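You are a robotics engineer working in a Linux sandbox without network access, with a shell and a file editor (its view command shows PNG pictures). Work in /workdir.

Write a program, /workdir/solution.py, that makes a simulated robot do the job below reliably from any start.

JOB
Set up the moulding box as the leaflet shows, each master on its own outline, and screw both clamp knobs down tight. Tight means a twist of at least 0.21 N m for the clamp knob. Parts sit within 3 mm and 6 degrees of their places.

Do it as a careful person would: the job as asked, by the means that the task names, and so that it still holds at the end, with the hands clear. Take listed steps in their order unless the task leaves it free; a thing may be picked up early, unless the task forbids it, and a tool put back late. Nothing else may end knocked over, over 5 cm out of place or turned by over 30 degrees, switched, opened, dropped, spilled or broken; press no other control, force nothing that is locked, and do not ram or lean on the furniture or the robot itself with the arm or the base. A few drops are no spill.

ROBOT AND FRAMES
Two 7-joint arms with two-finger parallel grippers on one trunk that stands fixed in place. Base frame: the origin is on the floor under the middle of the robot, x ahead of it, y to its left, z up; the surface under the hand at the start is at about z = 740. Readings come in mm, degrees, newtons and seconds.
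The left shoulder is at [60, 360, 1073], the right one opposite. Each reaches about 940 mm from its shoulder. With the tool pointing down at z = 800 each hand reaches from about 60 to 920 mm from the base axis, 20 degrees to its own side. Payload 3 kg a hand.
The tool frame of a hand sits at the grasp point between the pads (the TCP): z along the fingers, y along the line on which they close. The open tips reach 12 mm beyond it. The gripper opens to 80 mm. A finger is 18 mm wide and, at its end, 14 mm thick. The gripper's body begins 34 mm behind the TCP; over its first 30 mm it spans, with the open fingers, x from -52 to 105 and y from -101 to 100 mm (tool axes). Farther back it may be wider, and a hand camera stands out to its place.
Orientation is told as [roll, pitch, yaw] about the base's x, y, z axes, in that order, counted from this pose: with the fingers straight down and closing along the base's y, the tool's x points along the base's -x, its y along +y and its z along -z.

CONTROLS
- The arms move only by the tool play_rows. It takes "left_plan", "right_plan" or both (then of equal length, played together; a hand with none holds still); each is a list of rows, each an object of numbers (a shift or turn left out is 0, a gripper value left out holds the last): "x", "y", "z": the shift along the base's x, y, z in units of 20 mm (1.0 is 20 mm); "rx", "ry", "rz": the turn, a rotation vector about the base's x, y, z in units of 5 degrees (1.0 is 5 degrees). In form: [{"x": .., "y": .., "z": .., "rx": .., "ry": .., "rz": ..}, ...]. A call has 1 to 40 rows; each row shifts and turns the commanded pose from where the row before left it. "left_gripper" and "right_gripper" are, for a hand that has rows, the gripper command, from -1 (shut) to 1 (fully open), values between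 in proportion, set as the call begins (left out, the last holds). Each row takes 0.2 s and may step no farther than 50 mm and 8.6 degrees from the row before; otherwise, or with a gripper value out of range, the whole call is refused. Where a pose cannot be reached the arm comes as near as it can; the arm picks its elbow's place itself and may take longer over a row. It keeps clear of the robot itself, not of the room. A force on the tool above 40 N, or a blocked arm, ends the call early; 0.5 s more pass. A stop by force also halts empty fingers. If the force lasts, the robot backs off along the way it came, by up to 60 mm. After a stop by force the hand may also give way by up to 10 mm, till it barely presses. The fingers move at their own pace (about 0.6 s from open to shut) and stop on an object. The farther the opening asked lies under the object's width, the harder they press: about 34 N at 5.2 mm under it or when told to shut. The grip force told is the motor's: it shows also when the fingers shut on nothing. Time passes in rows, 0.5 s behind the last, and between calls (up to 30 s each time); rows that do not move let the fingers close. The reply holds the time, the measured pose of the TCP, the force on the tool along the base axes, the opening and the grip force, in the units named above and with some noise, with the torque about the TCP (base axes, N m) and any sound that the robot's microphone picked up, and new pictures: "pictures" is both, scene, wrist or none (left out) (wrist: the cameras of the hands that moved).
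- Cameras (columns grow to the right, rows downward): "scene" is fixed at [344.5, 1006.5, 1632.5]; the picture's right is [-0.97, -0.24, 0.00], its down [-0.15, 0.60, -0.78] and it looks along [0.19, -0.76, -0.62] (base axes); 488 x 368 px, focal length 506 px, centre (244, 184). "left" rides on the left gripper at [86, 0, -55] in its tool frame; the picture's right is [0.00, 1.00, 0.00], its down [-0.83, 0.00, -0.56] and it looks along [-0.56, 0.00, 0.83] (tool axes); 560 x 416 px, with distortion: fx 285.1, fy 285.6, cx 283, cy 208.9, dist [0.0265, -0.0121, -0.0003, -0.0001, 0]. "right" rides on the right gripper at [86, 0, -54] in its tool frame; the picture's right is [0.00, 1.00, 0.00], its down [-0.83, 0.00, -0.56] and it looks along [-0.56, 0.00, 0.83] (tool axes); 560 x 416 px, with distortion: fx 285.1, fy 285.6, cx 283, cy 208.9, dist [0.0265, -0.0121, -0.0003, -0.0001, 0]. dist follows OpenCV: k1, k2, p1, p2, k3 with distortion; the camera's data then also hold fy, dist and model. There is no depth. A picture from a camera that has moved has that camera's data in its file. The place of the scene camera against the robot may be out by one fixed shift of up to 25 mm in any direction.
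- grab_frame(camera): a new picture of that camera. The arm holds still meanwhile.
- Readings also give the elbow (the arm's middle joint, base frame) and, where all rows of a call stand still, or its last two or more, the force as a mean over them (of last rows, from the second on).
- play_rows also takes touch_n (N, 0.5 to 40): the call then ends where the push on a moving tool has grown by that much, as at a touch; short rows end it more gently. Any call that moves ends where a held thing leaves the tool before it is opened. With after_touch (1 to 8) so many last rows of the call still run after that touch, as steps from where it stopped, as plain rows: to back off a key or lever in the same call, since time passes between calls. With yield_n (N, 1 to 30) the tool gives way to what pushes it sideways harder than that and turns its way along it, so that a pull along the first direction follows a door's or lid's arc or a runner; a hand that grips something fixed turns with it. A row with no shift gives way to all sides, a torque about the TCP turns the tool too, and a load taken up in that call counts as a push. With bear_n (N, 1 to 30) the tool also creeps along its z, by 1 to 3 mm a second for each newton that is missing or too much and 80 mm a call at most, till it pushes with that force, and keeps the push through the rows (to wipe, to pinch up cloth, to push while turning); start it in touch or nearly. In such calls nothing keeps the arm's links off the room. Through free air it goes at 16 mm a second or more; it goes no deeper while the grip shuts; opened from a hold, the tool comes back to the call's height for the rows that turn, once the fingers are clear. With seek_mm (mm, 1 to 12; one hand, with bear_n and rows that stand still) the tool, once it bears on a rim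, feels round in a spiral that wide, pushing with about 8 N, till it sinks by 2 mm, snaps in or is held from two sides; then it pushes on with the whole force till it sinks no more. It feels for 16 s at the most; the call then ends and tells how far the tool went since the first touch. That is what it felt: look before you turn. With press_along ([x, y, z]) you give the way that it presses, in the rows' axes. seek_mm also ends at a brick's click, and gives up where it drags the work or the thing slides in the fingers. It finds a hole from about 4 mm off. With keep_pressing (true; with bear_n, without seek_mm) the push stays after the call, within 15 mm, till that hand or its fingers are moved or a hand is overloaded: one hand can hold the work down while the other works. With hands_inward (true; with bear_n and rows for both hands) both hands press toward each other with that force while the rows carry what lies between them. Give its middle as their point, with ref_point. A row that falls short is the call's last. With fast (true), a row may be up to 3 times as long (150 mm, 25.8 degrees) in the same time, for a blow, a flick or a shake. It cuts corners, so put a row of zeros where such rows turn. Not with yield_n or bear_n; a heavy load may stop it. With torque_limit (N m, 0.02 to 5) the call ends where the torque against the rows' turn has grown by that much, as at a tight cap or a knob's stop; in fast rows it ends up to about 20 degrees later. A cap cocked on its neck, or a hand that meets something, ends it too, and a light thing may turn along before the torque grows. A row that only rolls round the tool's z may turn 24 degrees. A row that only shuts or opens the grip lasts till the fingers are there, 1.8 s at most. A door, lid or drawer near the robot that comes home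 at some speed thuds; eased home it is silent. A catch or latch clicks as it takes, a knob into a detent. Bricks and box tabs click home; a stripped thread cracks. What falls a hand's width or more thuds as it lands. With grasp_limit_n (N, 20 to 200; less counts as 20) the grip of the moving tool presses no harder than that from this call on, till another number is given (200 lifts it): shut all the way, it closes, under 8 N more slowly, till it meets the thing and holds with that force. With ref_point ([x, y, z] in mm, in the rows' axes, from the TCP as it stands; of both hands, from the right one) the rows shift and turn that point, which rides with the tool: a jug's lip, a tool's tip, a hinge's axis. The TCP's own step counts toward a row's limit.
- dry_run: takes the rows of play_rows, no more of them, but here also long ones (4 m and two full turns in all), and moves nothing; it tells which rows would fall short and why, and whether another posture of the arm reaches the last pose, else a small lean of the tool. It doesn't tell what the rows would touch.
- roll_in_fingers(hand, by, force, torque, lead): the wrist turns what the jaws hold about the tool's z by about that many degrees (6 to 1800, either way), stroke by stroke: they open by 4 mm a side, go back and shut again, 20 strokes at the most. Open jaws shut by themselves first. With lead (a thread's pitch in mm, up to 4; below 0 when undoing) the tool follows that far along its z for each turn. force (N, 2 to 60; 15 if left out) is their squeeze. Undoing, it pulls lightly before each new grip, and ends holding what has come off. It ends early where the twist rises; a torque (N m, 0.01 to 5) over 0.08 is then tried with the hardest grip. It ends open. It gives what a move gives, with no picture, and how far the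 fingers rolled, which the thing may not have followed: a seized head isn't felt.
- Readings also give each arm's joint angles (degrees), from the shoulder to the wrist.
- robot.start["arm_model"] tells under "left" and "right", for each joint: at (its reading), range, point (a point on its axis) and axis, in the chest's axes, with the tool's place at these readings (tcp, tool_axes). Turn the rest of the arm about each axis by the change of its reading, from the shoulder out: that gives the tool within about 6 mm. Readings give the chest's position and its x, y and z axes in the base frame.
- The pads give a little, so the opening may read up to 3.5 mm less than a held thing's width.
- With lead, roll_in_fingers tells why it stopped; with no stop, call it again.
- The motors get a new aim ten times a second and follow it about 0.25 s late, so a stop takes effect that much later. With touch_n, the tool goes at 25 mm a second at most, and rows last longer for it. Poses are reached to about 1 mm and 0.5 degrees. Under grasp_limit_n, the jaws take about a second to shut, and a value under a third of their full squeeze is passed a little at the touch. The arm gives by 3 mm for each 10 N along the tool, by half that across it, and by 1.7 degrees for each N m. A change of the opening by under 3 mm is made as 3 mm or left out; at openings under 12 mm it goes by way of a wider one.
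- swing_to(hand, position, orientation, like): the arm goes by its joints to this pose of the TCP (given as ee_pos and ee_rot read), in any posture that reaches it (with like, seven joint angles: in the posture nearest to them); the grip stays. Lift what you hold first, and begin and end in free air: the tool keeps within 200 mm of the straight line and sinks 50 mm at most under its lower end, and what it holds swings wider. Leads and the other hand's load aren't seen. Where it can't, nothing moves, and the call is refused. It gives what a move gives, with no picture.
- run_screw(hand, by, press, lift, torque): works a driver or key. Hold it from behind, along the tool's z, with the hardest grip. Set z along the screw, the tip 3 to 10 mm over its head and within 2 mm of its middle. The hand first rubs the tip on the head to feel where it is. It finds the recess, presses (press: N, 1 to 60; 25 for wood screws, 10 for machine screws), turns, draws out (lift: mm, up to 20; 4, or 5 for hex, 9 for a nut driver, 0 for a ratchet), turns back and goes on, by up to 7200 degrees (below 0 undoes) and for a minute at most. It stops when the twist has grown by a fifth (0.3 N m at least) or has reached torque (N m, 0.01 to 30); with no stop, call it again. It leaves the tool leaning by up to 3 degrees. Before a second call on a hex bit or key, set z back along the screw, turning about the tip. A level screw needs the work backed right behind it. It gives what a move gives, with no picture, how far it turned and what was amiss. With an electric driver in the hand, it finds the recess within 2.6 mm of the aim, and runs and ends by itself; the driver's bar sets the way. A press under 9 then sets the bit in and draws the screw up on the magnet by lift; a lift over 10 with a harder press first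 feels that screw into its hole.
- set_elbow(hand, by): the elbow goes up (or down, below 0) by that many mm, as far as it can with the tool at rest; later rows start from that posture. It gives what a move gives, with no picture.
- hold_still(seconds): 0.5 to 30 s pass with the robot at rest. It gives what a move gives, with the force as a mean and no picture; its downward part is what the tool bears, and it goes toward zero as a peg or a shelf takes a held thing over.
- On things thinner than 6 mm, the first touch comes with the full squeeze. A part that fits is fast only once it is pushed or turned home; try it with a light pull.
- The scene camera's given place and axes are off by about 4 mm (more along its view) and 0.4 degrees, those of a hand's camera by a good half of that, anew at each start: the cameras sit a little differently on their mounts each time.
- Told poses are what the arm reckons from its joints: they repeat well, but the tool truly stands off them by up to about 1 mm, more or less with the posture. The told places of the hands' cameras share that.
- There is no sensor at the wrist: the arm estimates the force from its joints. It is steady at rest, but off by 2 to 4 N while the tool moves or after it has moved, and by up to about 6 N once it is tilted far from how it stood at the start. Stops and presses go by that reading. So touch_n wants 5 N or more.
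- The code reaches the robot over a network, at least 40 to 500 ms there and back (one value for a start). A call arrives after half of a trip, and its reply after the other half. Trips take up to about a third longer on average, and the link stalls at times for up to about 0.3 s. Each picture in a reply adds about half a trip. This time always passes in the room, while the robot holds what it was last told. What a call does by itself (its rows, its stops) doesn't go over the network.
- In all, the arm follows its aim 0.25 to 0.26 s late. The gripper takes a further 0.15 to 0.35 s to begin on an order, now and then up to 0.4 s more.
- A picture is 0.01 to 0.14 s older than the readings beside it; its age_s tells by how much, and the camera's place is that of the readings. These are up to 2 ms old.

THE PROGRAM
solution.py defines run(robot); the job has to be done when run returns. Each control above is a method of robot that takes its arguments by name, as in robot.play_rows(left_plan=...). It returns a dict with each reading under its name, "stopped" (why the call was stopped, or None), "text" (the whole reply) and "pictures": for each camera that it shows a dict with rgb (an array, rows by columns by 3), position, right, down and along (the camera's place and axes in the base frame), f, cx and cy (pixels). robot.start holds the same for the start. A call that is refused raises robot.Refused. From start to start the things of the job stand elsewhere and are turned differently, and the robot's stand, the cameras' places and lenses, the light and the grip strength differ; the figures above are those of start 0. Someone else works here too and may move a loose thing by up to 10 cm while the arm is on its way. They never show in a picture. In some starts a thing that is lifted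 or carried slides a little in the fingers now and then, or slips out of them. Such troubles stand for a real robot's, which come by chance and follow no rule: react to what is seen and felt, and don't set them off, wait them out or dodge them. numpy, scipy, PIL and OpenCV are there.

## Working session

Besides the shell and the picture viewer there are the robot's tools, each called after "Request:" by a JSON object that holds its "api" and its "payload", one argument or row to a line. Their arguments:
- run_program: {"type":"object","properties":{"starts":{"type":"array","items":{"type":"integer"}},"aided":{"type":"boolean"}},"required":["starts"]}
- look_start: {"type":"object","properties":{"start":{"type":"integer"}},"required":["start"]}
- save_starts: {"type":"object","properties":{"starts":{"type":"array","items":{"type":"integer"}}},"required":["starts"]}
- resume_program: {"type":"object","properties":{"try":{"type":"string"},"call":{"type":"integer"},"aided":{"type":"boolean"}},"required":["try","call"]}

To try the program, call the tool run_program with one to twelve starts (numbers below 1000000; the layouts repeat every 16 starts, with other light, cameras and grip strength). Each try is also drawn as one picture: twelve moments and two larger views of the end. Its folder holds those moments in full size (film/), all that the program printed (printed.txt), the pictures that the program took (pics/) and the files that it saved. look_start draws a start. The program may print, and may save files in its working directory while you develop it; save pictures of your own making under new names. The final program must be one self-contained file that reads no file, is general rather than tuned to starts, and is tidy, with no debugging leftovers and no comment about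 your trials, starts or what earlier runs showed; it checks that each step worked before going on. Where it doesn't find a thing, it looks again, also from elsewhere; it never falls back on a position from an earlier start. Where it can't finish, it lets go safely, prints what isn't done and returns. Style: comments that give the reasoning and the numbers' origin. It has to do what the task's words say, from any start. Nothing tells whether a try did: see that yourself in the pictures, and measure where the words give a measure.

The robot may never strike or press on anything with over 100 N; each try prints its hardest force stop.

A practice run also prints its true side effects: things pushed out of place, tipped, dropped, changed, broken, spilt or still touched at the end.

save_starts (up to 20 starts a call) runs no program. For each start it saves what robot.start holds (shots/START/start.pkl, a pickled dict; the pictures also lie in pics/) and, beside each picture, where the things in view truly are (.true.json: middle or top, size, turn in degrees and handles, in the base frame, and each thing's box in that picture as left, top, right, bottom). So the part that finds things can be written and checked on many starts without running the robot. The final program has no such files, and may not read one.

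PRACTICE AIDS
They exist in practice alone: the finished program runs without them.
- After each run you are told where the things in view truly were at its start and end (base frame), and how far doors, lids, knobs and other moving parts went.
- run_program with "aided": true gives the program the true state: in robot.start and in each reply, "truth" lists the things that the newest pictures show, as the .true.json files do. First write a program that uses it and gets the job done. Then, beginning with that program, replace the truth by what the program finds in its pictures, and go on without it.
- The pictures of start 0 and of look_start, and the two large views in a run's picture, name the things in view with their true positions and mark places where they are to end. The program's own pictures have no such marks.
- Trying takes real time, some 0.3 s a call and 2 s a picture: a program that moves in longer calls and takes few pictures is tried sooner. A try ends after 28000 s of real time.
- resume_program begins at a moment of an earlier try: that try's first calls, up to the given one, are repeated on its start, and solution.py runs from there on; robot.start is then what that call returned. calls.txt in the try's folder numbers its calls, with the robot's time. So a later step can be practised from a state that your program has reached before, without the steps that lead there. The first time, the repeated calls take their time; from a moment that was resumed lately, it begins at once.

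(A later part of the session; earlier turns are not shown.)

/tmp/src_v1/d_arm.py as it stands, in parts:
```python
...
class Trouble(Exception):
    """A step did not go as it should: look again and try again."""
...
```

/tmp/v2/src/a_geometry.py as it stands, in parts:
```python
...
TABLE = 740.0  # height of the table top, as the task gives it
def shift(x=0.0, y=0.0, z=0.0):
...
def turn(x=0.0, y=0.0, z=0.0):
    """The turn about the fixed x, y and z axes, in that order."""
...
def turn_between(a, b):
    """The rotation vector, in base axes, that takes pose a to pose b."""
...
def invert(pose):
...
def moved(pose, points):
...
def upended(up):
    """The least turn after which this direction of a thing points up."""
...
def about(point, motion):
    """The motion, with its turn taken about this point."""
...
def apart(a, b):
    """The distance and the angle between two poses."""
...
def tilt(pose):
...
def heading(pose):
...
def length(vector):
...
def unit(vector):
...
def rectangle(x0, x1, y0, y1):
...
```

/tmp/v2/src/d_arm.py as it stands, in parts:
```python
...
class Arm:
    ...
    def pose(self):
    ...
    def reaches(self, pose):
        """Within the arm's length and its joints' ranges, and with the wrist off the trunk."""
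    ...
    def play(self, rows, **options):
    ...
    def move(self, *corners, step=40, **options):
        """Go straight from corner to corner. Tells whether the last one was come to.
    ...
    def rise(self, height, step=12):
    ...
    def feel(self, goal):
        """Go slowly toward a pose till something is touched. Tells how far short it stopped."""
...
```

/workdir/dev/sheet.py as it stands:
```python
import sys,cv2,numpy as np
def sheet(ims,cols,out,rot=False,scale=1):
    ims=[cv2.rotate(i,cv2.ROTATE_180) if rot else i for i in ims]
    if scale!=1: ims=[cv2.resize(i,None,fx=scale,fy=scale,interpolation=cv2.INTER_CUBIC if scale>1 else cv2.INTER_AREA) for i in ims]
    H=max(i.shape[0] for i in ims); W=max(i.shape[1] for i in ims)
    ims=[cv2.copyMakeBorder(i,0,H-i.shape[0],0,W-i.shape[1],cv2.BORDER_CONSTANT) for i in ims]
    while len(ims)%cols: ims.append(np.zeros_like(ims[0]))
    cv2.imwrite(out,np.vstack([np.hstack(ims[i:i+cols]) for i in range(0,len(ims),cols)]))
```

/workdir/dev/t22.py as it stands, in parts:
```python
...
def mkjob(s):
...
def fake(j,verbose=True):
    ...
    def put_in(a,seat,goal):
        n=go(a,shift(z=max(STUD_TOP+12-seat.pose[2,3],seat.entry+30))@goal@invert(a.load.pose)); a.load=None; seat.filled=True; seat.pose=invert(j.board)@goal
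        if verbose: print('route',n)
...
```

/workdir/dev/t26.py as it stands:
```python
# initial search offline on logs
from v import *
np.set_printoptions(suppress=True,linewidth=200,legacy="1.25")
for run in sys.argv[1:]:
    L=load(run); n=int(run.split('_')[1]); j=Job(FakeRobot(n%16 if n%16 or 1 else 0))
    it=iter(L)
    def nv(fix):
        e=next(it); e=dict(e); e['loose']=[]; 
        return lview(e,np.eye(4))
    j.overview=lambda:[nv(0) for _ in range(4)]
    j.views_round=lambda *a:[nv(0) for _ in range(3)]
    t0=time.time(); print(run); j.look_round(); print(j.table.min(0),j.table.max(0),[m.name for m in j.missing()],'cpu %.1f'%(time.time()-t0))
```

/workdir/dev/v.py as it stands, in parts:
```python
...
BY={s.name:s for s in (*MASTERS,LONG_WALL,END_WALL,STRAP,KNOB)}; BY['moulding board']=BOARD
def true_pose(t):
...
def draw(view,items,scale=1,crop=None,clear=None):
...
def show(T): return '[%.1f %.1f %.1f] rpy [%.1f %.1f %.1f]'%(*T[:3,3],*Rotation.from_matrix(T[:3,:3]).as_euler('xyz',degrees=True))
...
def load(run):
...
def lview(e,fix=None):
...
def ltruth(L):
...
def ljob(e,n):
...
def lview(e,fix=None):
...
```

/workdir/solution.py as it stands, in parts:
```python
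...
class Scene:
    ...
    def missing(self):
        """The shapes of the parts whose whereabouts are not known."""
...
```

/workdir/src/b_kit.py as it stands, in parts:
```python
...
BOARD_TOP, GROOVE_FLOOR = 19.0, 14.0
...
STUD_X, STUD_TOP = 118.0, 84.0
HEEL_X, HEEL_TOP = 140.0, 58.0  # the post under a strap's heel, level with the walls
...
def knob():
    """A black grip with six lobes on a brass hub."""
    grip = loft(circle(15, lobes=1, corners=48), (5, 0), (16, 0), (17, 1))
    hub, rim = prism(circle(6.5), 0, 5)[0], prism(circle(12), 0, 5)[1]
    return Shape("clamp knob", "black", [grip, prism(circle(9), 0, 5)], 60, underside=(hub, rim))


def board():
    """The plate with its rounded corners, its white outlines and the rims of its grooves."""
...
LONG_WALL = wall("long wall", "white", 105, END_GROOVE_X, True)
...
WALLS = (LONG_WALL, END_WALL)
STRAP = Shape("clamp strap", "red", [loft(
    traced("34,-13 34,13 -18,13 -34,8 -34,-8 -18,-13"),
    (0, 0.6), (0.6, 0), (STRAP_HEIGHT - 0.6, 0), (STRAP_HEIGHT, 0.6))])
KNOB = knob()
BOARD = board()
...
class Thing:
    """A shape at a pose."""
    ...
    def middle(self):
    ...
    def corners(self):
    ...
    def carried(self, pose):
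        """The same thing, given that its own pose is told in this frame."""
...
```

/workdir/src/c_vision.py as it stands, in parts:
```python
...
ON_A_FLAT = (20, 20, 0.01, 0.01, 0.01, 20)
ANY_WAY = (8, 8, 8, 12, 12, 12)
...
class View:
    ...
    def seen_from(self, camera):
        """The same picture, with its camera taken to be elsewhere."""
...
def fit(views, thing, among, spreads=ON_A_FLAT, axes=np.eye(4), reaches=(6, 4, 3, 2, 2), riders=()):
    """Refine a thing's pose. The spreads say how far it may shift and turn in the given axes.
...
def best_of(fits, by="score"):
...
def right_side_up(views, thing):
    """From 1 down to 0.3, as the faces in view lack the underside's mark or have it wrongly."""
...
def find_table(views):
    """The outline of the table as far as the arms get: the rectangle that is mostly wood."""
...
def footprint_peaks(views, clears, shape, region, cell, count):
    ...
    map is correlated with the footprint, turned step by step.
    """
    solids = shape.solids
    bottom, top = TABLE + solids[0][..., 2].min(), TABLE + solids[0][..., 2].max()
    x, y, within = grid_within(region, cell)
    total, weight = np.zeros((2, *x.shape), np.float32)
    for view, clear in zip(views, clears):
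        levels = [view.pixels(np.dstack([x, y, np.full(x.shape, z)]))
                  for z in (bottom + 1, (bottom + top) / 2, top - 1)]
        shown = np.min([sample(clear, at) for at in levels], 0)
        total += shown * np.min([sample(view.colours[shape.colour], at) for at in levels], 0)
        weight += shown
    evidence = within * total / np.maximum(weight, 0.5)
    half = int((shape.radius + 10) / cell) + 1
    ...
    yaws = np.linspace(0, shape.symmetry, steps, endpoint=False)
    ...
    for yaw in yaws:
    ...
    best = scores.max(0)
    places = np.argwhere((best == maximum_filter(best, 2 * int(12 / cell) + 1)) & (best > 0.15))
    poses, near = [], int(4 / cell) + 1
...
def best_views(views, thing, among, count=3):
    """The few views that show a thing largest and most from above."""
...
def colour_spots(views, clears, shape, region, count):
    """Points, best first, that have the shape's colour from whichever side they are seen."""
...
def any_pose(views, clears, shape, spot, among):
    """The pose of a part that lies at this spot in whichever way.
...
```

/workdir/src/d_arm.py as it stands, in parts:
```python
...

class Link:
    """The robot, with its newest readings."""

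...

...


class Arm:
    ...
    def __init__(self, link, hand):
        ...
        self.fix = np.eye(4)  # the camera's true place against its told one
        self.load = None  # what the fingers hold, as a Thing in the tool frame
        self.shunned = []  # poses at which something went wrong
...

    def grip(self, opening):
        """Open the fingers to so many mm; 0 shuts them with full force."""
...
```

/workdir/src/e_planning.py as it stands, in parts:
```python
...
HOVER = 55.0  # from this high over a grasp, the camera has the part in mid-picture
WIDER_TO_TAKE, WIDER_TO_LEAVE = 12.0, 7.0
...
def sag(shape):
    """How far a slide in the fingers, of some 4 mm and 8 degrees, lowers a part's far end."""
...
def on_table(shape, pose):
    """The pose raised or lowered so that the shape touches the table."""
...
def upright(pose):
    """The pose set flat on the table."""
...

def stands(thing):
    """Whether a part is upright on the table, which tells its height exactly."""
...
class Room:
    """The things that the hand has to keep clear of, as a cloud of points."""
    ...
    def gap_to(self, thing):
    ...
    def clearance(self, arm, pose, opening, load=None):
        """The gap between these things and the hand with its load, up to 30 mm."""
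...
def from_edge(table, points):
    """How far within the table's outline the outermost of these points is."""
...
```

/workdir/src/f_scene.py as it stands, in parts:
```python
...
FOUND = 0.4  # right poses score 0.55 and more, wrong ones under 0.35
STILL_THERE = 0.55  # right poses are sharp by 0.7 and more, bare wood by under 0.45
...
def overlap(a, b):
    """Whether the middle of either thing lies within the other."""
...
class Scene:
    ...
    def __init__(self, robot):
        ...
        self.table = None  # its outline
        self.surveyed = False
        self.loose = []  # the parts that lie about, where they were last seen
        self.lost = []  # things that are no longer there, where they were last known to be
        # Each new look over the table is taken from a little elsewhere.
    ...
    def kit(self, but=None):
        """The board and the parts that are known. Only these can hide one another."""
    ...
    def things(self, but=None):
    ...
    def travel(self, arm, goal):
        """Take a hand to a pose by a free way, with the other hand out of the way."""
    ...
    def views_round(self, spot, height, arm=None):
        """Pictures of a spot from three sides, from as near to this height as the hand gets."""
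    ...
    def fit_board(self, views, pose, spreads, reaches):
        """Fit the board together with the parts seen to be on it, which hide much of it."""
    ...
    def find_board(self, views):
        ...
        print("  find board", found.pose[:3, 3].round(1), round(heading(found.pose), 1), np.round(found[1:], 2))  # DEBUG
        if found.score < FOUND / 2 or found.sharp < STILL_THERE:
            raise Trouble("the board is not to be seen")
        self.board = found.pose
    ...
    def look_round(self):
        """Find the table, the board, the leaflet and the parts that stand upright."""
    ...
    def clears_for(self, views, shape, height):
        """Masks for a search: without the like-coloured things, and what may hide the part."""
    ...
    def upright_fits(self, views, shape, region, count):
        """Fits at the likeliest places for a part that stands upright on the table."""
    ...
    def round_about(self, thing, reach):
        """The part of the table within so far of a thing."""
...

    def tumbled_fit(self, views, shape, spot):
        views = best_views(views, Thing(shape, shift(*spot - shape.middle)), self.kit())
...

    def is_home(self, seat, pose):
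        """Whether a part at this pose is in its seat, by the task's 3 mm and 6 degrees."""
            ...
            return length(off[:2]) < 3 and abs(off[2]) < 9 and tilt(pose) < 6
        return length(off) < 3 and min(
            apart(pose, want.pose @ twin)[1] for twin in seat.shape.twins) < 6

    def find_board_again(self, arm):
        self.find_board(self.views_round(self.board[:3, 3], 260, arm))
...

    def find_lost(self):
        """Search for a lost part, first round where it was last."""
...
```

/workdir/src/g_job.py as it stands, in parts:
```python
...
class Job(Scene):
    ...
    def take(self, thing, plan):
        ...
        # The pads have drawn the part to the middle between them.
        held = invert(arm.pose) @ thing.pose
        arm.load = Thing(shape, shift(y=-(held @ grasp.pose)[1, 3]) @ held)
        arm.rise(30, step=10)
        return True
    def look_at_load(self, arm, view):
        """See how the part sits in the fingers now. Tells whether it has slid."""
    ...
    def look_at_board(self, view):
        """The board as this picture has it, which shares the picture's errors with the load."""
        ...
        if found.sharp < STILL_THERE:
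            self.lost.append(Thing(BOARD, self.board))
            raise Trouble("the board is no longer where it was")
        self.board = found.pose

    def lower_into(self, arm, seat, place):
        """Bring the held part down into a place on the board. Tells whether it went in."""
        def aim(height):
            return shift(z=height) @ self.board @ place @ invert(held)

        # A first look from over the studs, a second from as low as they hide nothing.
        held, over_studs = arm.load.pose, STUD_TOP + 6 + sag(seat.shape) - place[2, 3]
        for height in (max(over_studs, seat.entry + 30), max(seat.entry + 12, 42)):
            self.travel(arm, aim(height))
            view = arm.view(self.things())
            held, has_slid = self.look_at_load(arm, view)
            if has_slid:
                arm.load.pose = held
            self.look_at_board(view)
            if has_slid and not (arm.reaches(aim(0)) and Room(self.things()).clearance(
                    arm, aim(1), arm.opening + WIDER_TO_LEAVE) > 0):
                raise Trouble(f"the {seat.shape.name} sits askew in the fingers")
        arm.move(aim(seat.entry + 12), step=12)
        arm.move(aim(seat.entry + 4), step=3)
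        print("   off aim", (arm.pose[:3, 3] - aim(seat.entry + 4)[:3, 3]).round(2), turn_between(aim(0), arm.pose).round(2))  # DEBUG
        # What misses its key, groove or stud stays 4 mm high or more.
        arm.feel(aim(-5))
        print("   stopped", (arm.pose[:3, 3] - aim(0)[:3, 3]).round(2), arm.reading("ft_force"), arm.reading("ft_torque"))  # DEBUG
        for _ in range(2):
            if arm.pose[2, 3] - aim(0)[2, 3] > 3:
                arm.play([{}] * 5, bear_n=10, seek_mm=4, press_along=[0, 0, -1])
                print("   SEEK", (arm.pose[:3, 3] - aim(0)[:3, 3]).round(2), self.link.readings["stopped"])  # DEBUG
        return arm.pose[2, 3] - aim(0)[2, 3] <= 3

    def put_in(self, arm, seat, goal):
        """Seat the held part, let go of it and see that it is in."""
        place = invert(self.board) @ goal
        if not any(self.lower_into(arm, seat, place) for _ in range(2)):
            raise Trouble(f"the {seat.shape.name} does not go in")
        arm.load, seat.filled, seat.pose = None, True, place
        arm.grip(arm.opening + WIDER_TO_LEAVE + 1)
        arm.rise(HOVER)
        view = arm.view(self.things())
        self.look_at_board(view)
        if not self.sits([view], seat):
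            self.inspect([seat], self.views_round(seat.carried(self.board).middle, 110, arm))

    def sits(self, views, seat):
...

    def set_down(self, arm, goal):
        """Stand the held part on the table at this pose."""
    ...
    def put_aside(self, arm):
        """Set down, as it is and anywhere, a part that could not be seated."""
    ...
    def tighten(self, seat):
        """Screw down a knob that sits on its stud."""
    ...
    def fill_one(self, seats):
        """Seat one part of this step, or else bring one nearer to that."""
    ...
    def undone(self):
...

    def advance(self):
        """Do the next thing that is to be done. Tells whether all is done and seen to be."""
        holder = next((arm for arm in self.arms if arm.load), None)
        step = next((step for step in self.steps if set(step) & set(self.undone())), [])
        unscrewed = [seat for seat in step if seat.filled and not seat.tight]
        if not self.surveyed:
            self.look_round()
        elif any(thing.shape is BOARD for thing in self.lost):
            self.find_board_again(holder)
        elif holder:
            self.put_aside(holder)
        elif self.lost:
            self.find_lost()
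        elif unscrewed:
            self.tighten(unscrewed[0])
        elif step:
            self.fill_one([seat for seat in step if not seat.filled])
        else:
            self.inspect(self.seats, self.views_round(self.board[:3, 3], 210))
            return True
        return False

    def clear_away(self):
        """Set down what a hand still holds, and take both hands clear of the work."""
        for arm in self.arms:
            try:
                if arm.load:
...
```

View /tmp/a.png

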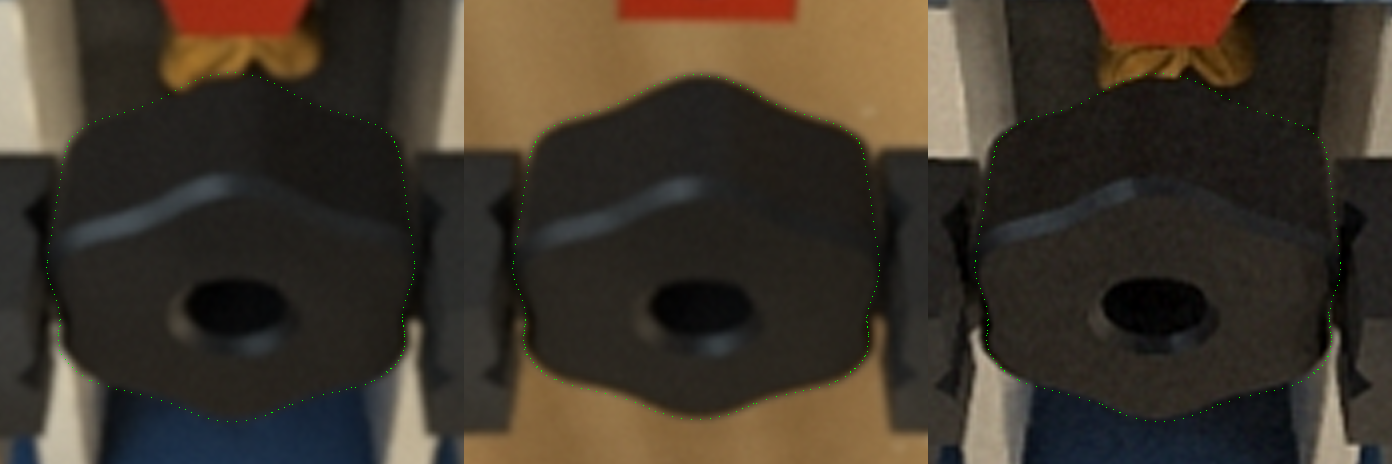

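```bash
cd /workdir && python3 - <<'E'
def sub(f,a,b,n=1):
    s=open(f).read(); assert s.count(a)>=1,(f,a); assert n!=1 or s.count(a)==1,(f,a,s.count(a)); open(f,'w').write(s.replace(a,b))
def between(f,a,b,new):
    s=open(f).read(); i=s.index(a); k=s.index(b,i); open(f,'w').write(s[:i]+new+s[k:])
V='src/c_vision.py'; K='src/b_kit.py'; S='src/f_scene.py'; J='src/g_job.py'; P='src/e_planning.py'; A='src/d_arm.py'
sub(K,"(5, 0), (16, 0), (17, 1))","(5, 0.7), (5.7, 0), (16, 0), (17, 1))")

# ---- seating
sub(J,'''        held = invert(arm.pose) @ thing.pose
        arm.load = Thing(shape, shift(y=-(held @ grasp.pose)[1, 3]) @ held)
''','''        held = invert(arm.pose) @ thing.pose
        arm.load = Load(shape, shift(y=-(held @ grasp.pose)[1, 3]) @ held, stands(thing))
''')
sub(A,'''class Link:''','''class Load(Thing):
    """A part in the tool frame. sure: its depth in the fingers is known from the table's height."""

    def __init__(self, shape, pose, sure):
        super().__init__(shape, pose)
        self.taken, self.sure = pose, sure


class Link:''')
sub(A,"self.load = None  # what the fingers hold, as a Thing in the tool frame","self.load = None  # what the fingers hold")
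between(J,"    def lower_into(","    def set_down(",'''    def lower_into(self, arm, seat, place):
        """Bring the held part down into a place on the board. Tells whether it went in."""
        def aim(height):
            return shift(z=height) @ self.board @ place @ invert(held)

        # A first look from over the studs, a second from as low as they hide nothing.
        held, over_studs = arm.load.pose, STUD_TOP + 6 + sag(seat.shape) - place[2, 3]
        for height in (max(over_studs, seat.entry + 30), max(seat.entry + 12, 42)):
            self.travel(arm, aim(height))
            view = arm.view(self.things())
            held, has_slid = self.look_at_load(arm, view)
            if has_slid:
                arm.load.pose, arm.load.sure = held, False
            self.look_at_board(view)
            if has_slid and not (arm.reaches(aim(0)) and Room(self.things()).clearance(
                    arm, aim(1), arm.opening + WIDER_TO_LEAVE) > 0):
                raise Trouble(f"the {seat.shape.name} sits askew in the fingers")
        arm.move(aim(seat.entry + 12), step=12)
        arm.move(aim(seat.entry + 4), step=3)
        # The arm tells heights to 0.4 mm, the pictures only to 1.5. What misses its key,
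        # groove or stud stays 5 mm high, and a wall with one end on the rim half of that.
        down = (upright(self.board) @ place @ invert(arm.load.taken))[2, 3]
        arm.feel(aim(min(0, down - aim(0)[2, 3]) - 5))
        print("   stopped", (arm.pose[:3, 3] - aim(0)[:3, 3]).round(2), "high %.1f" % (arm.pose[2, 3] - down))  # DEBUG
        along = (self.board @ place)[:3, 0]
        for slide in (0, 3.5, -7, 0) if seat.shape in WALLS else (0, 0):
            if arm.pose[2, 3] > down + 0.9:
                arm.rub(slide * along)
                print("   RUB", slide, (arm.pose[:3, 3] - aim(0)[:3, 3]).round(2), "high %.1f" % (arm.pose[2, 3] - down), self.link.readings["stopped"])  # DEBUG
        return arm.pose[2, 3] < max(down + 1.5, 0 if arm.load.sure else aim(3)[2, 3])

    def put_in(self, arm, seat, goal):
        """Seat the held part, let go of it and see that it is in."""
        place = invert(self.board) @ goal
        if not any(self.lower_into(arm, seat, place) for _ in range(2)):
            raise Trouble(f"the {seat.shape.name} does not go in")
        arm.load, seat.filled, seat.pose = None, True, place
        arm.grip(arm.opening + WIDER_TO_LEAVE + 1)
        arm.rise(HOVER)
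        view = arm.view(self.things())
        self.look_at_board(view)
        seat.checked = self.sits([view], seat)

    def sits(self, views, seat):
        """Whether these pictures show a seat's part in it."""
        want = seat.carried(self.board)
        yaws = (0, 20, 40) if seat.shape is KNOB else (0,)
        found = best_of((fit(views, Thing(seat.shape, want.pose @ turn(z=yaw)), self.kit(but=seat),
                             (2, 2, 1.5, 1.5, 1.5, 10 if seat.shape is KNOB else 3))
                         for yaw in yaws), "sharp")
        print("   placed", seat.shape.name, (moved(found.pose, seat.shape.middle) - want.middle).round(2), (want.pose[:3, :3].T @ turn_between(want.pose, found.pose)).round(1), np.round(found[1:], 2))  # DEBUG
        return found.sharp > STILL_THERE - 0.1 and self.is_home(seat, found.pose)

    def inspect(self, seats, arm=None):
        """Look at the board from three sides. Tells whether these seats' parts are in place."""
        alone = len(seats) == 1 and self.board_seen
        spot = seats[0].carried(self.board).middle if alone else self.board[:3, 3]
        views = self.views_round(spot, 70 + seats[0].shape.radius if alone else 210, arm)
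        found = self.fit_board(views, upright(self.board), ON_A_FLAT, (10, 6, 4, 3, 2))
        if found.sharp > STILL_THERE:
            self.board, self.board_seen = found.pose, True
        else:
            self.board_seen = False
            self.find_board(views)
            return False
        # What is out of place may hide the parts under it, so those are judged another time.
        for seat in reversed(seats):
            seat.checked = self.sits(views, seat)
            if not seat.checked:
                seat.filled = False
                self.lost.append(seat.carried(self.board))
                raise Trouble(f"the {seat.shape.name} is not in its place")
        return True

''')
sub(J,'''            self.lost.append(Thing(BOARD, self.board))
            raise Trouble("the board is no longer where it was")''','''            self.board_seen = False
            raise Trouble("the board is no longer where it was")''')
sub(J,'''            self.inspect([seat], self.views_round(seat.carried(self.board).middle, 110, arm))
            raise Trouble("the clamp knob did not come tight")''','''            seat.checked = False
            raise Trouble("the clamp knob did not come tight")''')
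between(J,"    def advance(","    def clear_away(",'''    def advance(self):
        """Do the next thing that is to be done. Tells whether all is done and seen to be."""
        holder = next((arm for arm in self.arms if arm.load), None)
        step = next((step for step in self.steps if set(step) & set(self.undone())), [])
        filled = [seat for seat in self.seats if seat.filled]
        unchecked = [seat for seat in filled if not seat.checked]
        unscrewed = [seat for seat in step if seat.filled and not seat.tight]
        if not self.surveyed:
            self.look_round()
        elif not self.board_seen:
            self.inspect([] if holder else filled, holder)
        elif holder:
            self.put_aside(holder)
        elif self.lost:
            self.find_lost()
        elif unchecked:
            self.inspect(unchecked)
        elif unscrewed:
            self.tighten(unscrewed[0])
        elif step:
            self.fill_one([seat for seat in step if not seat.filled])
        else:
            return self.inspect(self.seats)
        return False

''')
between(S,"    def find_board_again(","    def find_lost(","")
sub(S,"        self.surveyed = False\n","        self.surveyed = False\n        self.board_seen = True  # whether the last picture of the board had it where it was\n")
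sub(S,"        if found.score < FOUND / 2 or found.sharp < STILL_THERE:\n            raise Trouble(\"the board is not to be seen\")","        if found.score < FOUND / 2:  # low, as the cameras may not be calibrated yet\n            raise Trouble(\"the board is not to be seen\")")
sub(S,'''        return length(off) < 3 and min(
            apart(pose, want.pose @ twin)[1] for twin in seat.shape.twins) < 6
''','''        if seat.shape in WALLS and abs(pose[2, 0]) * np.ptp(seat.shape.bounds[0]) > 2.5:
            return False  # one end is on the rim of its groove, which is 5 mm deep
        return length(off) < 3 and min(
            apart(pose, want.pose @ twin)[1] for twin in seat.shape.twins) < 6
''')

# ---- examine
between(S,"    def tumbled_fit(","    def is_home(",'''    def tumbled_fits(self, views, shape, spot):
        """Fits for a part that lies at this spot in whichever way, and flat on the table."""
        among = self.kit()
        views = best_views(views, Thing(shape, shift(*spot - shape.middle)), among)
        found = any_pose(views, self.clears_for(views, shape, spot[2]), shape, spot, among)
        return [found, fit(views, Thing(shape, at_rest(shape, found.pose)), among)]

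    def support(self, thing):
        """How far a part hangs over the table or the nearest thing that could bear it."""
        if from_edge(self.table, thing.middle) < -20:
            return np.inf
        return min(abs(thing.corners[:, 2].min() - TABLE), Room(self.things()).gap_to(thing))

    def search(self, views, shape, region):
        """Look closely at the likeliest spots in these pictures. Tells whether the part was there."""
        spots = []
        for height in (TABLE, TABLE + BOARD_TOP + 1, TABLE + HEEL_TOP + 1):
            for spot in colour_spots(views, self.clears_for(views, shape, height), shape, region, 2):
                if all(length(spot - other) > shape.radius for other in spots):
                    spots.append(spot)
        fits = self.upright_fits(views, shape, region, 3)
        for spot in spots:
            fits += self.tumbled_fits(views, shape, spot)
        guesses = []
        for found in sorted(fits, key=lambda found: -found.score - found.sharp):
            guess = Thing(shape, found.pose)
            if found.score > FOUND / 3 and self.support(guess) < 15 and all(
                    length(guess.middle - other.middle) > shape.radius / 2 for other in guesses):
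                guesses.append(guess)
                print("  guess", shape.name, guess.middle.round(), "tilt", round(tilt(guess.pose)), np.round(found[1:], 2))  # DEBUG
        return any(self.examine(guess, self.views_round(guess.middle, 80 + shape.radius))
                   for guess in guesses[:3])

    def examine(self, guess, views):
        """Find in close pictures how a part lies that is about there, and note it."""
        shape, among, room = guess.shape, self.kit(), Room(self.things())

        def worth(found):
            """Where it touches nothing else, a part can only lie flat on the table."""
            thing = Thing(shape, found.pose)
            flat = np.allclose(thing.pose, at_rest(shape, thing.pose), atol=0.05)
            likely = 1 if flat else 0.92 if room.gap_to(thing) < 4 else 0.5
            return found.score * right_side_up(views, thing) * likely

        fits = self.upright_fits(views, shape, self.round_about(guess, shape.radius), 1)
        fits += self.tumbled_fits(views, shape, guess.middle)
        fits += [fit(views, guess, among, ANY_WAY),
                 fit(views, Thing(shape, at_rest(shape, guess.pose)), among)]
        fits += [fit(views, seat.carried(self.board), among, ANY_WAY) for seat in self.seats
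                 if seat.shape is shape and not seat.filled
                 and length(seat.carried(self.board).middle - guess.middle) < shape.radius]
        for one in sorted(fits, key=worth)[-3:]:  # DEBUG
            print("    ", moved(one.pose, shape.middle).round(1), "tilt", round(tilt(one.pose)), np.round(one[1:], 2), round(worth(one), 2))  # DEBUG
        found = max(fits, key=worth)
        thing = Thing(shape, found.pose)
        if shape is STRAP and tilt(thing.pose) > 90:  # its two faces are alike
            thing.pose = thing.pose @ about(shape.middle, turn(x=180))
        print("  examined", shape.name, thing.middle.round(1), "tilt", round(tilt(thing.pose)), round(heading(thing.pose)), np.round(found[1:], 2), "support %.1f" % self.support(thing))  # DEBUG
        if (found.score < FOUND / 2 or found.sharp < STILL_THERE or self.support(thing) > 5
                or any(overlap(thing, other) for other in self.loose)):
            return False
        for seat in self.seats:
            if seat.shape is shape and not seat.filled and self.is_home(seat, thing.pose):
                seat.filled = seat.checked = True
                return True
        self.loose.append(thing)
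        return True

''')
sub(P,'''def stands(thing):''','''def at_rest(shape, pose):
    """The nearest pose in which the shape lies on a face, or on its rim, on the bare table."""
    up = pose[2, :3]
    if shape in WALLS or shape is STRAP or abs(up[2]) > 0.7:
        up = np.sign(up) * (np.arange(3) == np.abs(up).argmax())
    else:
        up = unit(up * (1, 1, 0))
    return on_table(shape, about(moved(pose, shape.middle), upended(pose[:3, :3] @ up)) @ pose)


def stands(thing):''')
sub(A,'''    def grip(self, opening):''','''    def rub(self, way):
        """Press the load down with 10 N while it goes this way, or else round in a spiral."""
        if length(way):
            rows = [dict(zip("xyz", map(float, way / 8 / 20)))] * 8 + [{}] * 4
            self.play(rows, bear_n=10, press_along=[0, 0, -1])
        else:
            self.play([{}] * 5, bear_n=10, press_along=[0, 0, -1], seek_mm=4)

    def grip(self, opening):''')
E
./build.sh dev/tail.py; cd dev; cat t29.py; cat > t38.py <<'E'
# search + examine on logged pictures: t38.py RUN name first_far first_near
from v import *
np.set_printoptions(suppress=True,linewidth=200,legacy="1.25")
run,name=sys.argv[1:3]; L=load(run); n=int(run.split('_')[1])
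far=list(map(int,sys.argv[3].split(','))); near=list(map(int,sys.argv[4].split(','))) if len(sys.argv)>4 else []
j=ljob(L[far[0]],n%16); j.table=find_table([lview(e) for e in L[:4]]); print(j.table[[0,2]])
for s in j.seats: s.checked=True
j.views_round=lambda *a:[lview(L[i]) for i in near]
if not near: j.examine=lambda *a:False
t0=time.time(); print(j.search([lview(L[i]) for i in far],BY[name],j.table),'cpu %.1f'%(time.time()-t0))
E
export OMP_NUM_THREADS=1 OPENBLAS_NUM_THREADS=1; python3 t38.py 13_101 "long wall" 23,24,25 26,27,28;  python3 t38.py 13_103 "clamp knob" 58,59,60,61,62,63,64; python3 t26.py 13_102 13_103 13_96 13_106 2>&1 | cut -c1-150
```

```text
# examine on logged close views
from v import *
np.set_printoptions(suppress=True,linewidth=200,legacy="1.25")
cases=[('11_1',range(20,23),KNOB,(505,-293,756)),('11_1',range(27,30),HEART,(491,-197,757)),('11_1',range(34,37),FROG,(704,-246,749)),('11_4',range(26,29),HEART,(748,-167,754)),('11_4',range(33,36),FROG,(614,-191,749)),
 ('12_6',[10],BUTTERFLY,(651,-124,748)),('12_6',[15],HEART,(469,-100,748)),('12_6',[20],FROG,(514,-280,748)),('12_6',[55],KNOB,(631,-252,748))]
ims=[]
for run,ids,shape,c in cases:
    L=load(run); e=L[ids[-1]]; j=ljob(e,int(run.split('_')[1])); j.table=rectangle(350,1014,-480,716)
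    j.loose=[t for t in j.loose if length(t.middle-c)>40 and t.shape is not shape]
    V=[lview(L[i]) for i in ids]; print(run,shape.name,c); t0=time.time()
    ok=j.examine(Thing(shape,shift(*np.add(c,(4,-3,0))-shape.middle)),V); print(ok,'%.1f s'%(time.time()-t0))
    t=j.loose[-1]
    for v in V: ims.append(draw(v,[(t.shape,t.pose)],3,(np.array(c,float),60)))
sheet(ims,7,'/tmp/a.png')
[[ 450. -370.]
 [1014.  716.]]
  guess long wall [673. 422. 748.] tilt 77 [   0.85    0.85 2084.44]
  guess long wall [772.   7. 764.] tilt 85 [  0.7    0.59 189.17]
  guess long wall [680.  60. 762.] tilt 0 [  0.56   0.4  162.18]
     [672.9 422.  748.8] tilt 77 [   0.84    0.84 2325.53] 0.42
     [672.8 421.9 745. ] tilt 90 [   0.83    0.82 2142.46] 0.82
     [672.8 421.9 745. ] tilt 90 [   0.83    0.82 2142.46] 0.82
  examined long wall [672.8 421.9 745. ] tilt 90 99 [   0.83    0.82 2142.46] support 0.0
True cpu 11.0
[[ 450. -424.]
 [1014.  716.]]
  guess clamp knob [ 514. -327.  758.] tilt 3 [  0.89   0.89 189.13]
  guess clamp knob [ 520. -329.  749.] tilt 0 [  0.88   0.88 178.79]
  guess clamp knob [625. -64. 800.] tilt 31 [  0.42   0.38 218.77]
  guess clamp knob [ 999. -202.  749.] tilt 0 [  0.41   0.38 283.22]
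  guess clamp knob [665. 160. 761.] tilt 40 [  0.35   0.33 144.31]
  guess clamp knob [648. 181. 792.] tilt 47 [  0.28   0.24 263.41]
False cpu 6.9
13_102
  find board [692.  110.8 740. ] -84.1 [   0.42    0.33 4495.83]
  calibrate right [-2.07 -0.76 -2.02  3.91  1.26 -5.06  0.37 -0.33 -0.75] [   0.87    0.72 5197.86]
  calibrate right [-1.25 -1.24 -2.    2.75  1.84 -5.15  0.39 -0.28 -0.74] [   0.77    0.62 5213.26]
  calibrate left [ 0.43  2.91  0.09  8.4   1.54 -5.07  0.33 -0.49 -0.81] [   0.89    0.74 6380.91]
  calibrate left [ 0.66  2.74  0.16  7.54  2.87 -7.23  0.48 -0.27 -0.84] [   0.8     0.65 6369.83]
  found 0.75 clamp strap [530.7  40.7 745. ] 143.9 [  0.91   0.91 820.74]
  found 0.75 clamp knob [ 633.1 -252.1  748.5] -11.5 [  0.9    0.89 427.97]
  found 0.75 long wall [742.8 452.4 762. ] 91.8 [   0.85    0.85 2003.78]
  found 0.75 long wall [643.4 431.6 762. ] 101.5 [   0.82    0.81 1789.08]
  found 0.75 clamp strap [ 563.6 -143.4  745. ] 16.6 [  0.8    0.8  580.45]
  found 0.75 butterfly master [ 652.6 -123.2  748. ] -65.4 [  0.8    0.78 511.06]
  found 0.75 end wall [587.4 362.  762. ] 76.4 [  0.78   0.76 889.93]
  found 0.4 heart master [ 469.7 -100.   748.8] 78.2 [  0.73   0.73 558.05]
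  found 0.4 clamp knob [ 728.6 -193.2  748.5] -3.2 [  0.86   0.69 259.28]
  found 0.4 end wall [468.7 360.3 762. ] 107.7 [  0.72   0.65 974.39]
  found 0.4 frog master [ 517.6 -280.2  748.2] 171.2 [  0.64   0.64 343.1 ]
[ 402. -328.] [1014.  716.] [] cpu 16.0
13_103
  find board [660.1  48.9 740. ] -92.7 [   0.69    0.54 4891.07]
  calibrate right [ 0.02  0.22 -0.52  2.04 -1.09 -0.28 -0.17 -0.03 -0.21] [    0.89     0.69 11494.29]
  calibrate right [-0.06  0.36 -0.55  1.65 -0.62 -0.36 -0.09  0.05 -0.17] [    0.77     0.57 11424.25]
  calibrate left [-0.41  0.48 -0.09  1.43  2.61 -2.65 -0.    0.05  0.04] [    0.93     0.75 10759.32]
  calibrate left [-0.46  0.56 -0.11  1.56  2.56 -2.69 -0.01  0.02  0.05] [    0.81     0.63 10920.22]
  found 0.75 long wall [792.6 319.1 762. ] 94.5 [  0.96   0.96 720.88]
  found 0.75 long wall [696.5 366.2 762. ] 85.5 [  0.96   0.96 544.12]
  found 0.75 end wall [630.9 322.8 762. ] 85.5 [  0.96   0.93 744.86]
  found 0.75 clamp strap [563.1 440.6 745. ] 30.3 [  0.9    0.9  205.98]
  found 0.75 clamp knob [779.6 -26.9 748.5] -3.0 [  0.9    0.9  680.06]
  found 0.75 heart master [ 596.6 -201.   748.7] 104.5 [  0.9    0.89 341.28]
  found 0.75 clamp strap [ 725.4 -244.3  745. ] 44.1 [  0.88   0.88 209.84]
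  found 0.75 frog master [ 512.6 -186.6  748.2] 47.2 [  0.86   0.84 174.51]
  found 0.75 butterfly master [ 719.  -338.7  748. ] 38.6 [  0.77   0.77 185.2 ]
  found 0.4 end wall [518.6 209.6 762. ] 99.1 [  0.87   0.75 994.31]
  found 0.4 clamp knob [ 519.6 -328.7  748.5] 33.3 [  0.88   0.72 174.19]
[ 450. -424.] [1014.  716.] [] cpu 12.2
13_96
  find board [610.4   1.4 740. ] -99.1 [   0.84    0.67 4111.83]
  calibrate right [ 0.77  0.83 -0.15 -0.19 -0.05  0.05 -0.07  0.11  0.02] [    0.87     0.69 11652.53]
  calibrate right [ 0.8   0.8  -0.15 -0.54  0.21 -0.07 -0.02  0.15  0.05] [    0.75     0.57 11605.82]
  calibrate left [-0.79 -0.18  0.11  0.21  2.09 -0.46  0.03  0.17  0.18] [   0.89    0.71 9851.53]
  calibrate left [-0.81 -0.15  0.16  0.12  2.49 -0.54  0.09  0.19  0.16] [   0.78    0.59 9953.7 ]
  found 0.75 clamp knob [ 794.2 -170.6  748.5] -23.4 [  0.95   0.95 595.2 ]
  found 0.75 long wall [723.8 319.4 762. ] 86.5 [  0.95   0.94 661.16]
  found 0.75 end wall [516.3 280.  762. ] 70.5 [  0.94   0.92 451.83]
  found 0.75 clamp knob [ 927.3 -203.7  748.5] 2.1 [  0.89   0.88 175.58]
  found 0.75 clamp strap [ 716.9 -220.2  745. ] -159.0 [  0.88   0.88 189.52]
  found 0.75 clamp strap [477.4  98.2 745. ] -101.6 [  0.85   0.85 929.02]
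  found 0.75 end wall [654.8 269.5 762. ] 92.0 [  0.96   0.84 743.97]
  found 0.75 frog master [ 646.9 -378.7  748.2] -129.5 [  0.79   0.79 347.48]
  found 0.75 heart master [ 888.9 -274.8  748.8] 2.4 [  0.81   0.77 165.54]
  found 0.4 butterfly master [ 517.9 -272.3  748. ] -138.6 [  0.73   0.72 188.45]
[ 450. -424.] [1014.  716.] ['long wall'] cpu 14.9
13_106
  find board [ 792.2 -112.   740. ] 93.3 [   0.73    0.58 3874.7 ]
  calibrate right [ 0.15 -0.13  0.09 -1.66  0.58 -2.73  0.09  0.11 -0.07] [    0.92     0.73 10553.97]
  calibrate right [ 0.06 -0.23  0.06 -1.77  0.95 -2.7   0.14  0.12 -0.04] [    0.82     0.63 10609.56]
  calibrate left [-0.82  0.83  0.05 -1.31  3.67 -4.16  0.07  0.27 -0.12] [   0.91    0.71 8732.82]
  calibrate left [-0.87  0.85  0.06 -1.33  3.97 -4.11  0.11  0.28 -0.13] [   0.81    0.6  8725.14]
  found 0.75 clamp strap [627.8   1.2 745. ] -177.4 [  0.96   0.96 944.83]
  found 0.75 clamp strap [ 561.5 -166.9  745. ] 19.8 [  0.96   0.96 715.29]
  found 0.75 clamp knob [ 676.  -242.1  748.5] 4.9 [  0.95   0.94 471.51]
  found 0.75 long wall [708.3 292.2 762. ] 91.3 [  0.95   0.93 521.75]
  found 0.75 butterfly master [ 923.4 -337.1  748. ] 144.6 [  0.9    0.89 469.69]
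  found 0.75 clamp knob [ 632.7 -409.9  748.5] 12.1 [  0.9    0.89 317.73]
  found 0.75 end wall [632.4 245.7 762. ] 70.0 [  0.95   0.88 783.08]
  found 0.75 frog master [ 657.3 -323.4  748.3] 10.5 [  0.84   0.84 482.83]
  found 0.75 long wall [755.4 236.5 762. ] 86.5 [  0.93   0.83 768.93]
  found 0.75 heart master [ 534.  -429.9  748.8] -20.7 [  0.82   0.82 182.11]
  found 0.75 end wall [541.2 180.8 762. ] 87.2 [  0.93   0.82 499.17]
[ 492. -472.] [1014.  716.] [] cpu 12.4
```

```bash
cd /workdir/dev; export OMP_NUM_THREADS=1 OPENBLAS_NUM_THREADS=1; cat > t39.py <<'E'
from v import *
np.set_printoptions(suppress=True,linewidth=200,precision=2)
L=load('13_96'); j=ljob(L[10],0); j.table=rectangle(450,1014,-424,716)
fix={e['hand']:e['fix'] for e in L[10:40]}
V=[lview(e,fix[e['hand']]) for e in L[:10]]
t=[t for t in ltruth(L[:10]) if t['name']=='long wall' and t['centre'][0]>780][0]; W=Thing(LONG_WALL,true_pose(t)); print(t['centre'],t['yaw'])
for f in j.upright_fits(V,LONG_WALL,j.table,6): print(show(f.pose),np.round(f[1:],2))
bv=best_views(V,W,j.kit()); print([V.index(v) for v in bv],np.round(fit(bv,W,j.kit())[1:],2))
cl=j.clears_for(V,LONG_WALL,762); ims=[]
for i in (0,1,7,8,9):
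    ims.append(np.vstack([draw(V[i],[(LONG_WALL,W.pose)],2,(W.middle,75),cl[i]),]))
    v=V[i].seen_from(V[i].camera); v.image=np.dstack([v.colours['white']*255]*3); ims.append(draw(v,[],2,(W.middle,75)))
sheet(ims[::2]+ims[1::2],5,'/tmp/a.png')
E
python3 t39.py
```

```text
[798.0, 220.0, 762.0] -95.0
[549.9 -15.2 740.0] rpy [0.0 0.0 80.8] [   0.26    0.24 1138.16]
[557.9 34.3 740.0] rpy [0.0 -0.0 80.7] [   0.27    0.2  1205.65]
[0] [  0.92   0.9  782.61]
```

View /tmp/a.png

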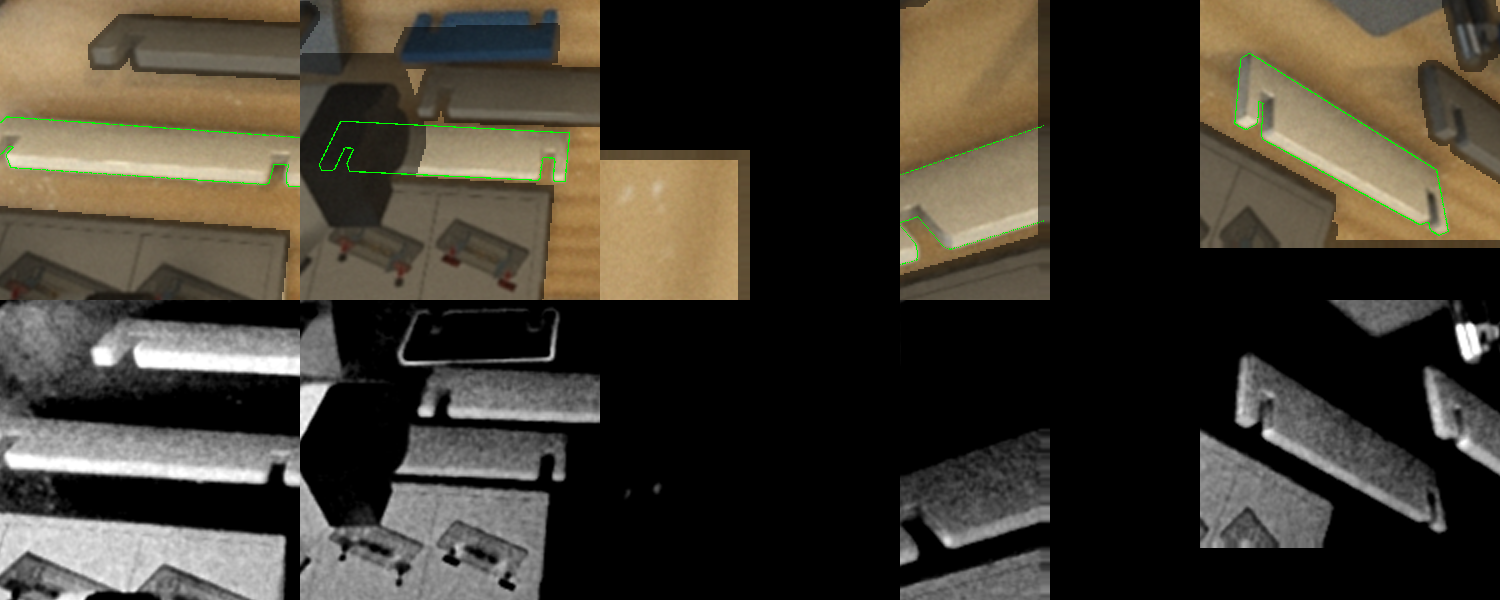

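```bash
cd /workdir && python3 - <<'E'
def sub(f,a,b,n=1):
    s=open(f).read(); assert s.count(a)>=1,(f,a); assert n!=1 or s.count(a)==1,(f,a,s.count(a)); open(f,'w').write(s.replace(a,b))
V='src/c_vision.py'
sub(V,"& (best > 0.15))","& (best > 0.06))")
sub(V,"for z in (bottom + 1, (bottom + top) / 2, top - 1)]","for z in np.linspace(0.9 * bottom + 0.1 * top, top - 1, 3)]")
E
./build.sh dev/tail.py; cd dev; export OMP_NUM_THREADS=1 OPENBLAS_NUM_THREADS=1; (python3 t26.py 13_96 13_97 13_98 13_99 13_100 13_101 13_102| grep -v -e calibr -e found -e find | paste - - > /tmp/o1 &  python3 t26.py 13_103 13_104 13_106 13_109 13_111 12_0 12_6 12_10 12_13| grep -v -e calibr -e found -e find | paste - - >/tmp/o2; wait); cat /tmp/o1 /tmp/o2
cat > t40.py <<'E'
# offline: a wall lies flat; plan until it is seated
from t22 import *
import solution
rng=np.random.default_rng(int(sys.argv[1])); shape=BY[sys.argv[2]]
for s in map(int,sys.argv[3:]):
    j=mkjob(s)
    for m in j.missing(): j.loose.append(Thing(m,shift(*{0:(928,-202),10:(923,-336)}.get(s,(500,-400)),740)))
    for st in j.seats:
        if st.shape is shape: break
        j.loose.remove(next(t for t in j.loose if t.shape is st.shape)); st.filled=st.checked=True
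    ws=[t for t in j.loose if t.shape is shape]; w=ws[rng.integers(2)]
    j.loose.remove([t for t in ws if t is not w][0]); st.filled=st.checked=True
    side=rng.choice([-1,1]); 
    for side in (side,-side):
        p=on_table(shape,w.pose@shift(y=-side*5)@turn(x=side*90))
        if Room(j.things(but=w)).gap_to(Thing(shape,p))>0: break
    w.pose=p; print('start',s,show(w.pose),'gap %.0f'%Room(j.things(but=w)).gap_to(w)); fake(j); t0=time.time()
    for i in range(5):
        if w not in j.loose and not any(t.shape is shape for t in j.loose): break
        try: j.advance()
        except Trouble as e: print('TROUBLE',e); break
    print('  cpu %.1f'%(time.time()-t0))
E
sed -i 's/seat.filled=True; seat.pose/seat.filled=seat.checked=True; seat.pose/' t22.py; timeout 500 python3 t40.py 0 "long wall" 5 0 1
```

```text
13_96	[ 450. -424.] [1014.  716.] [] cpu 14.1
13_97	[ 402. -370.] [1014.  716.] [] cpu 12.1
13_98	[ 444. -376.] [1014.  716.] [] cpu 13.3
13_99	[ 396. -274.] [1014.  716.] [] cpu 11.4
13_100	[ 444. -322.] [1014.  716.] [] cpu 11.4
13_101	[ 450. -370.] [1014.  716.] [] cpu 10.6
13_102	[ 402. -328.] [1014.  716.] [] cpu 19.7
13_103	[ 450. -424.] [1014.  716.] [] cpu 14.1
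13_104	[ 450. -472.] [1014.  716.] [] cpu 12.6
13_106	[ 492. -472.] [1014.  716.] [] cpu 11.8
13_109	[ 354. -424.] [1014.  716.] [] cpu 16.0
13_111	[ 450. -370.] [1014.  716.] [] cpu 11.3
12_0	[ 450. -418.] [1014.  716.] [] cpu 12.2
12_6	[ 402. -322.] [1014.  716.] [] cpu 11.0
12_10	[ 492. -472.] [1014.  716.] [] cpu 15.3
12_13	[ 354. -424.] [1014.  716.] [] cpu 12.9
start 5 [795.0 410.0 745.0] rpy [90.0 0.0 -127.0] gap 56
  detour long wall inf direct inf
TROUBLE no hand can get at the long wall
  cpu 0.1
start 0 [729.0 319.7 745.0] rpy [-90.0 0.0 -94.0] gap 60
  detour long wall 38.2 direct inf
  long wall        left  cost 38.2 lean 35->55 slack  68 104 twist   97  -68 SET DOWN [792.3 20.3 845.0] rpy [150.0 90.0 0.0]
  detour long wall 23.1 direct inf
TROUBLE there is no free way for the hand
  cpu 4.6
start 1 [629.9 383.2 745.0] rpy [-90.0 0.0 -76.0] gap 44
  detour long wall 38.3 direct inf
  long wall        left  cost 38.3 lean 35->55 slack 187 136 twist   87 -100 SET DOWN [519.9 20.3 845.0] rpy [-120.0 90.0 0.0]
  detour long wall 22.5 direct inf
TROUBLE there is no free way for the hand
  cpu 4.3/workdir/solution.py:1929: UserWarning: Gimbal lock detected. Setting third angle to zero since it is not possible to uniquely determine all angles.
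  self.set_down(plan.arm, plan.goal)
```

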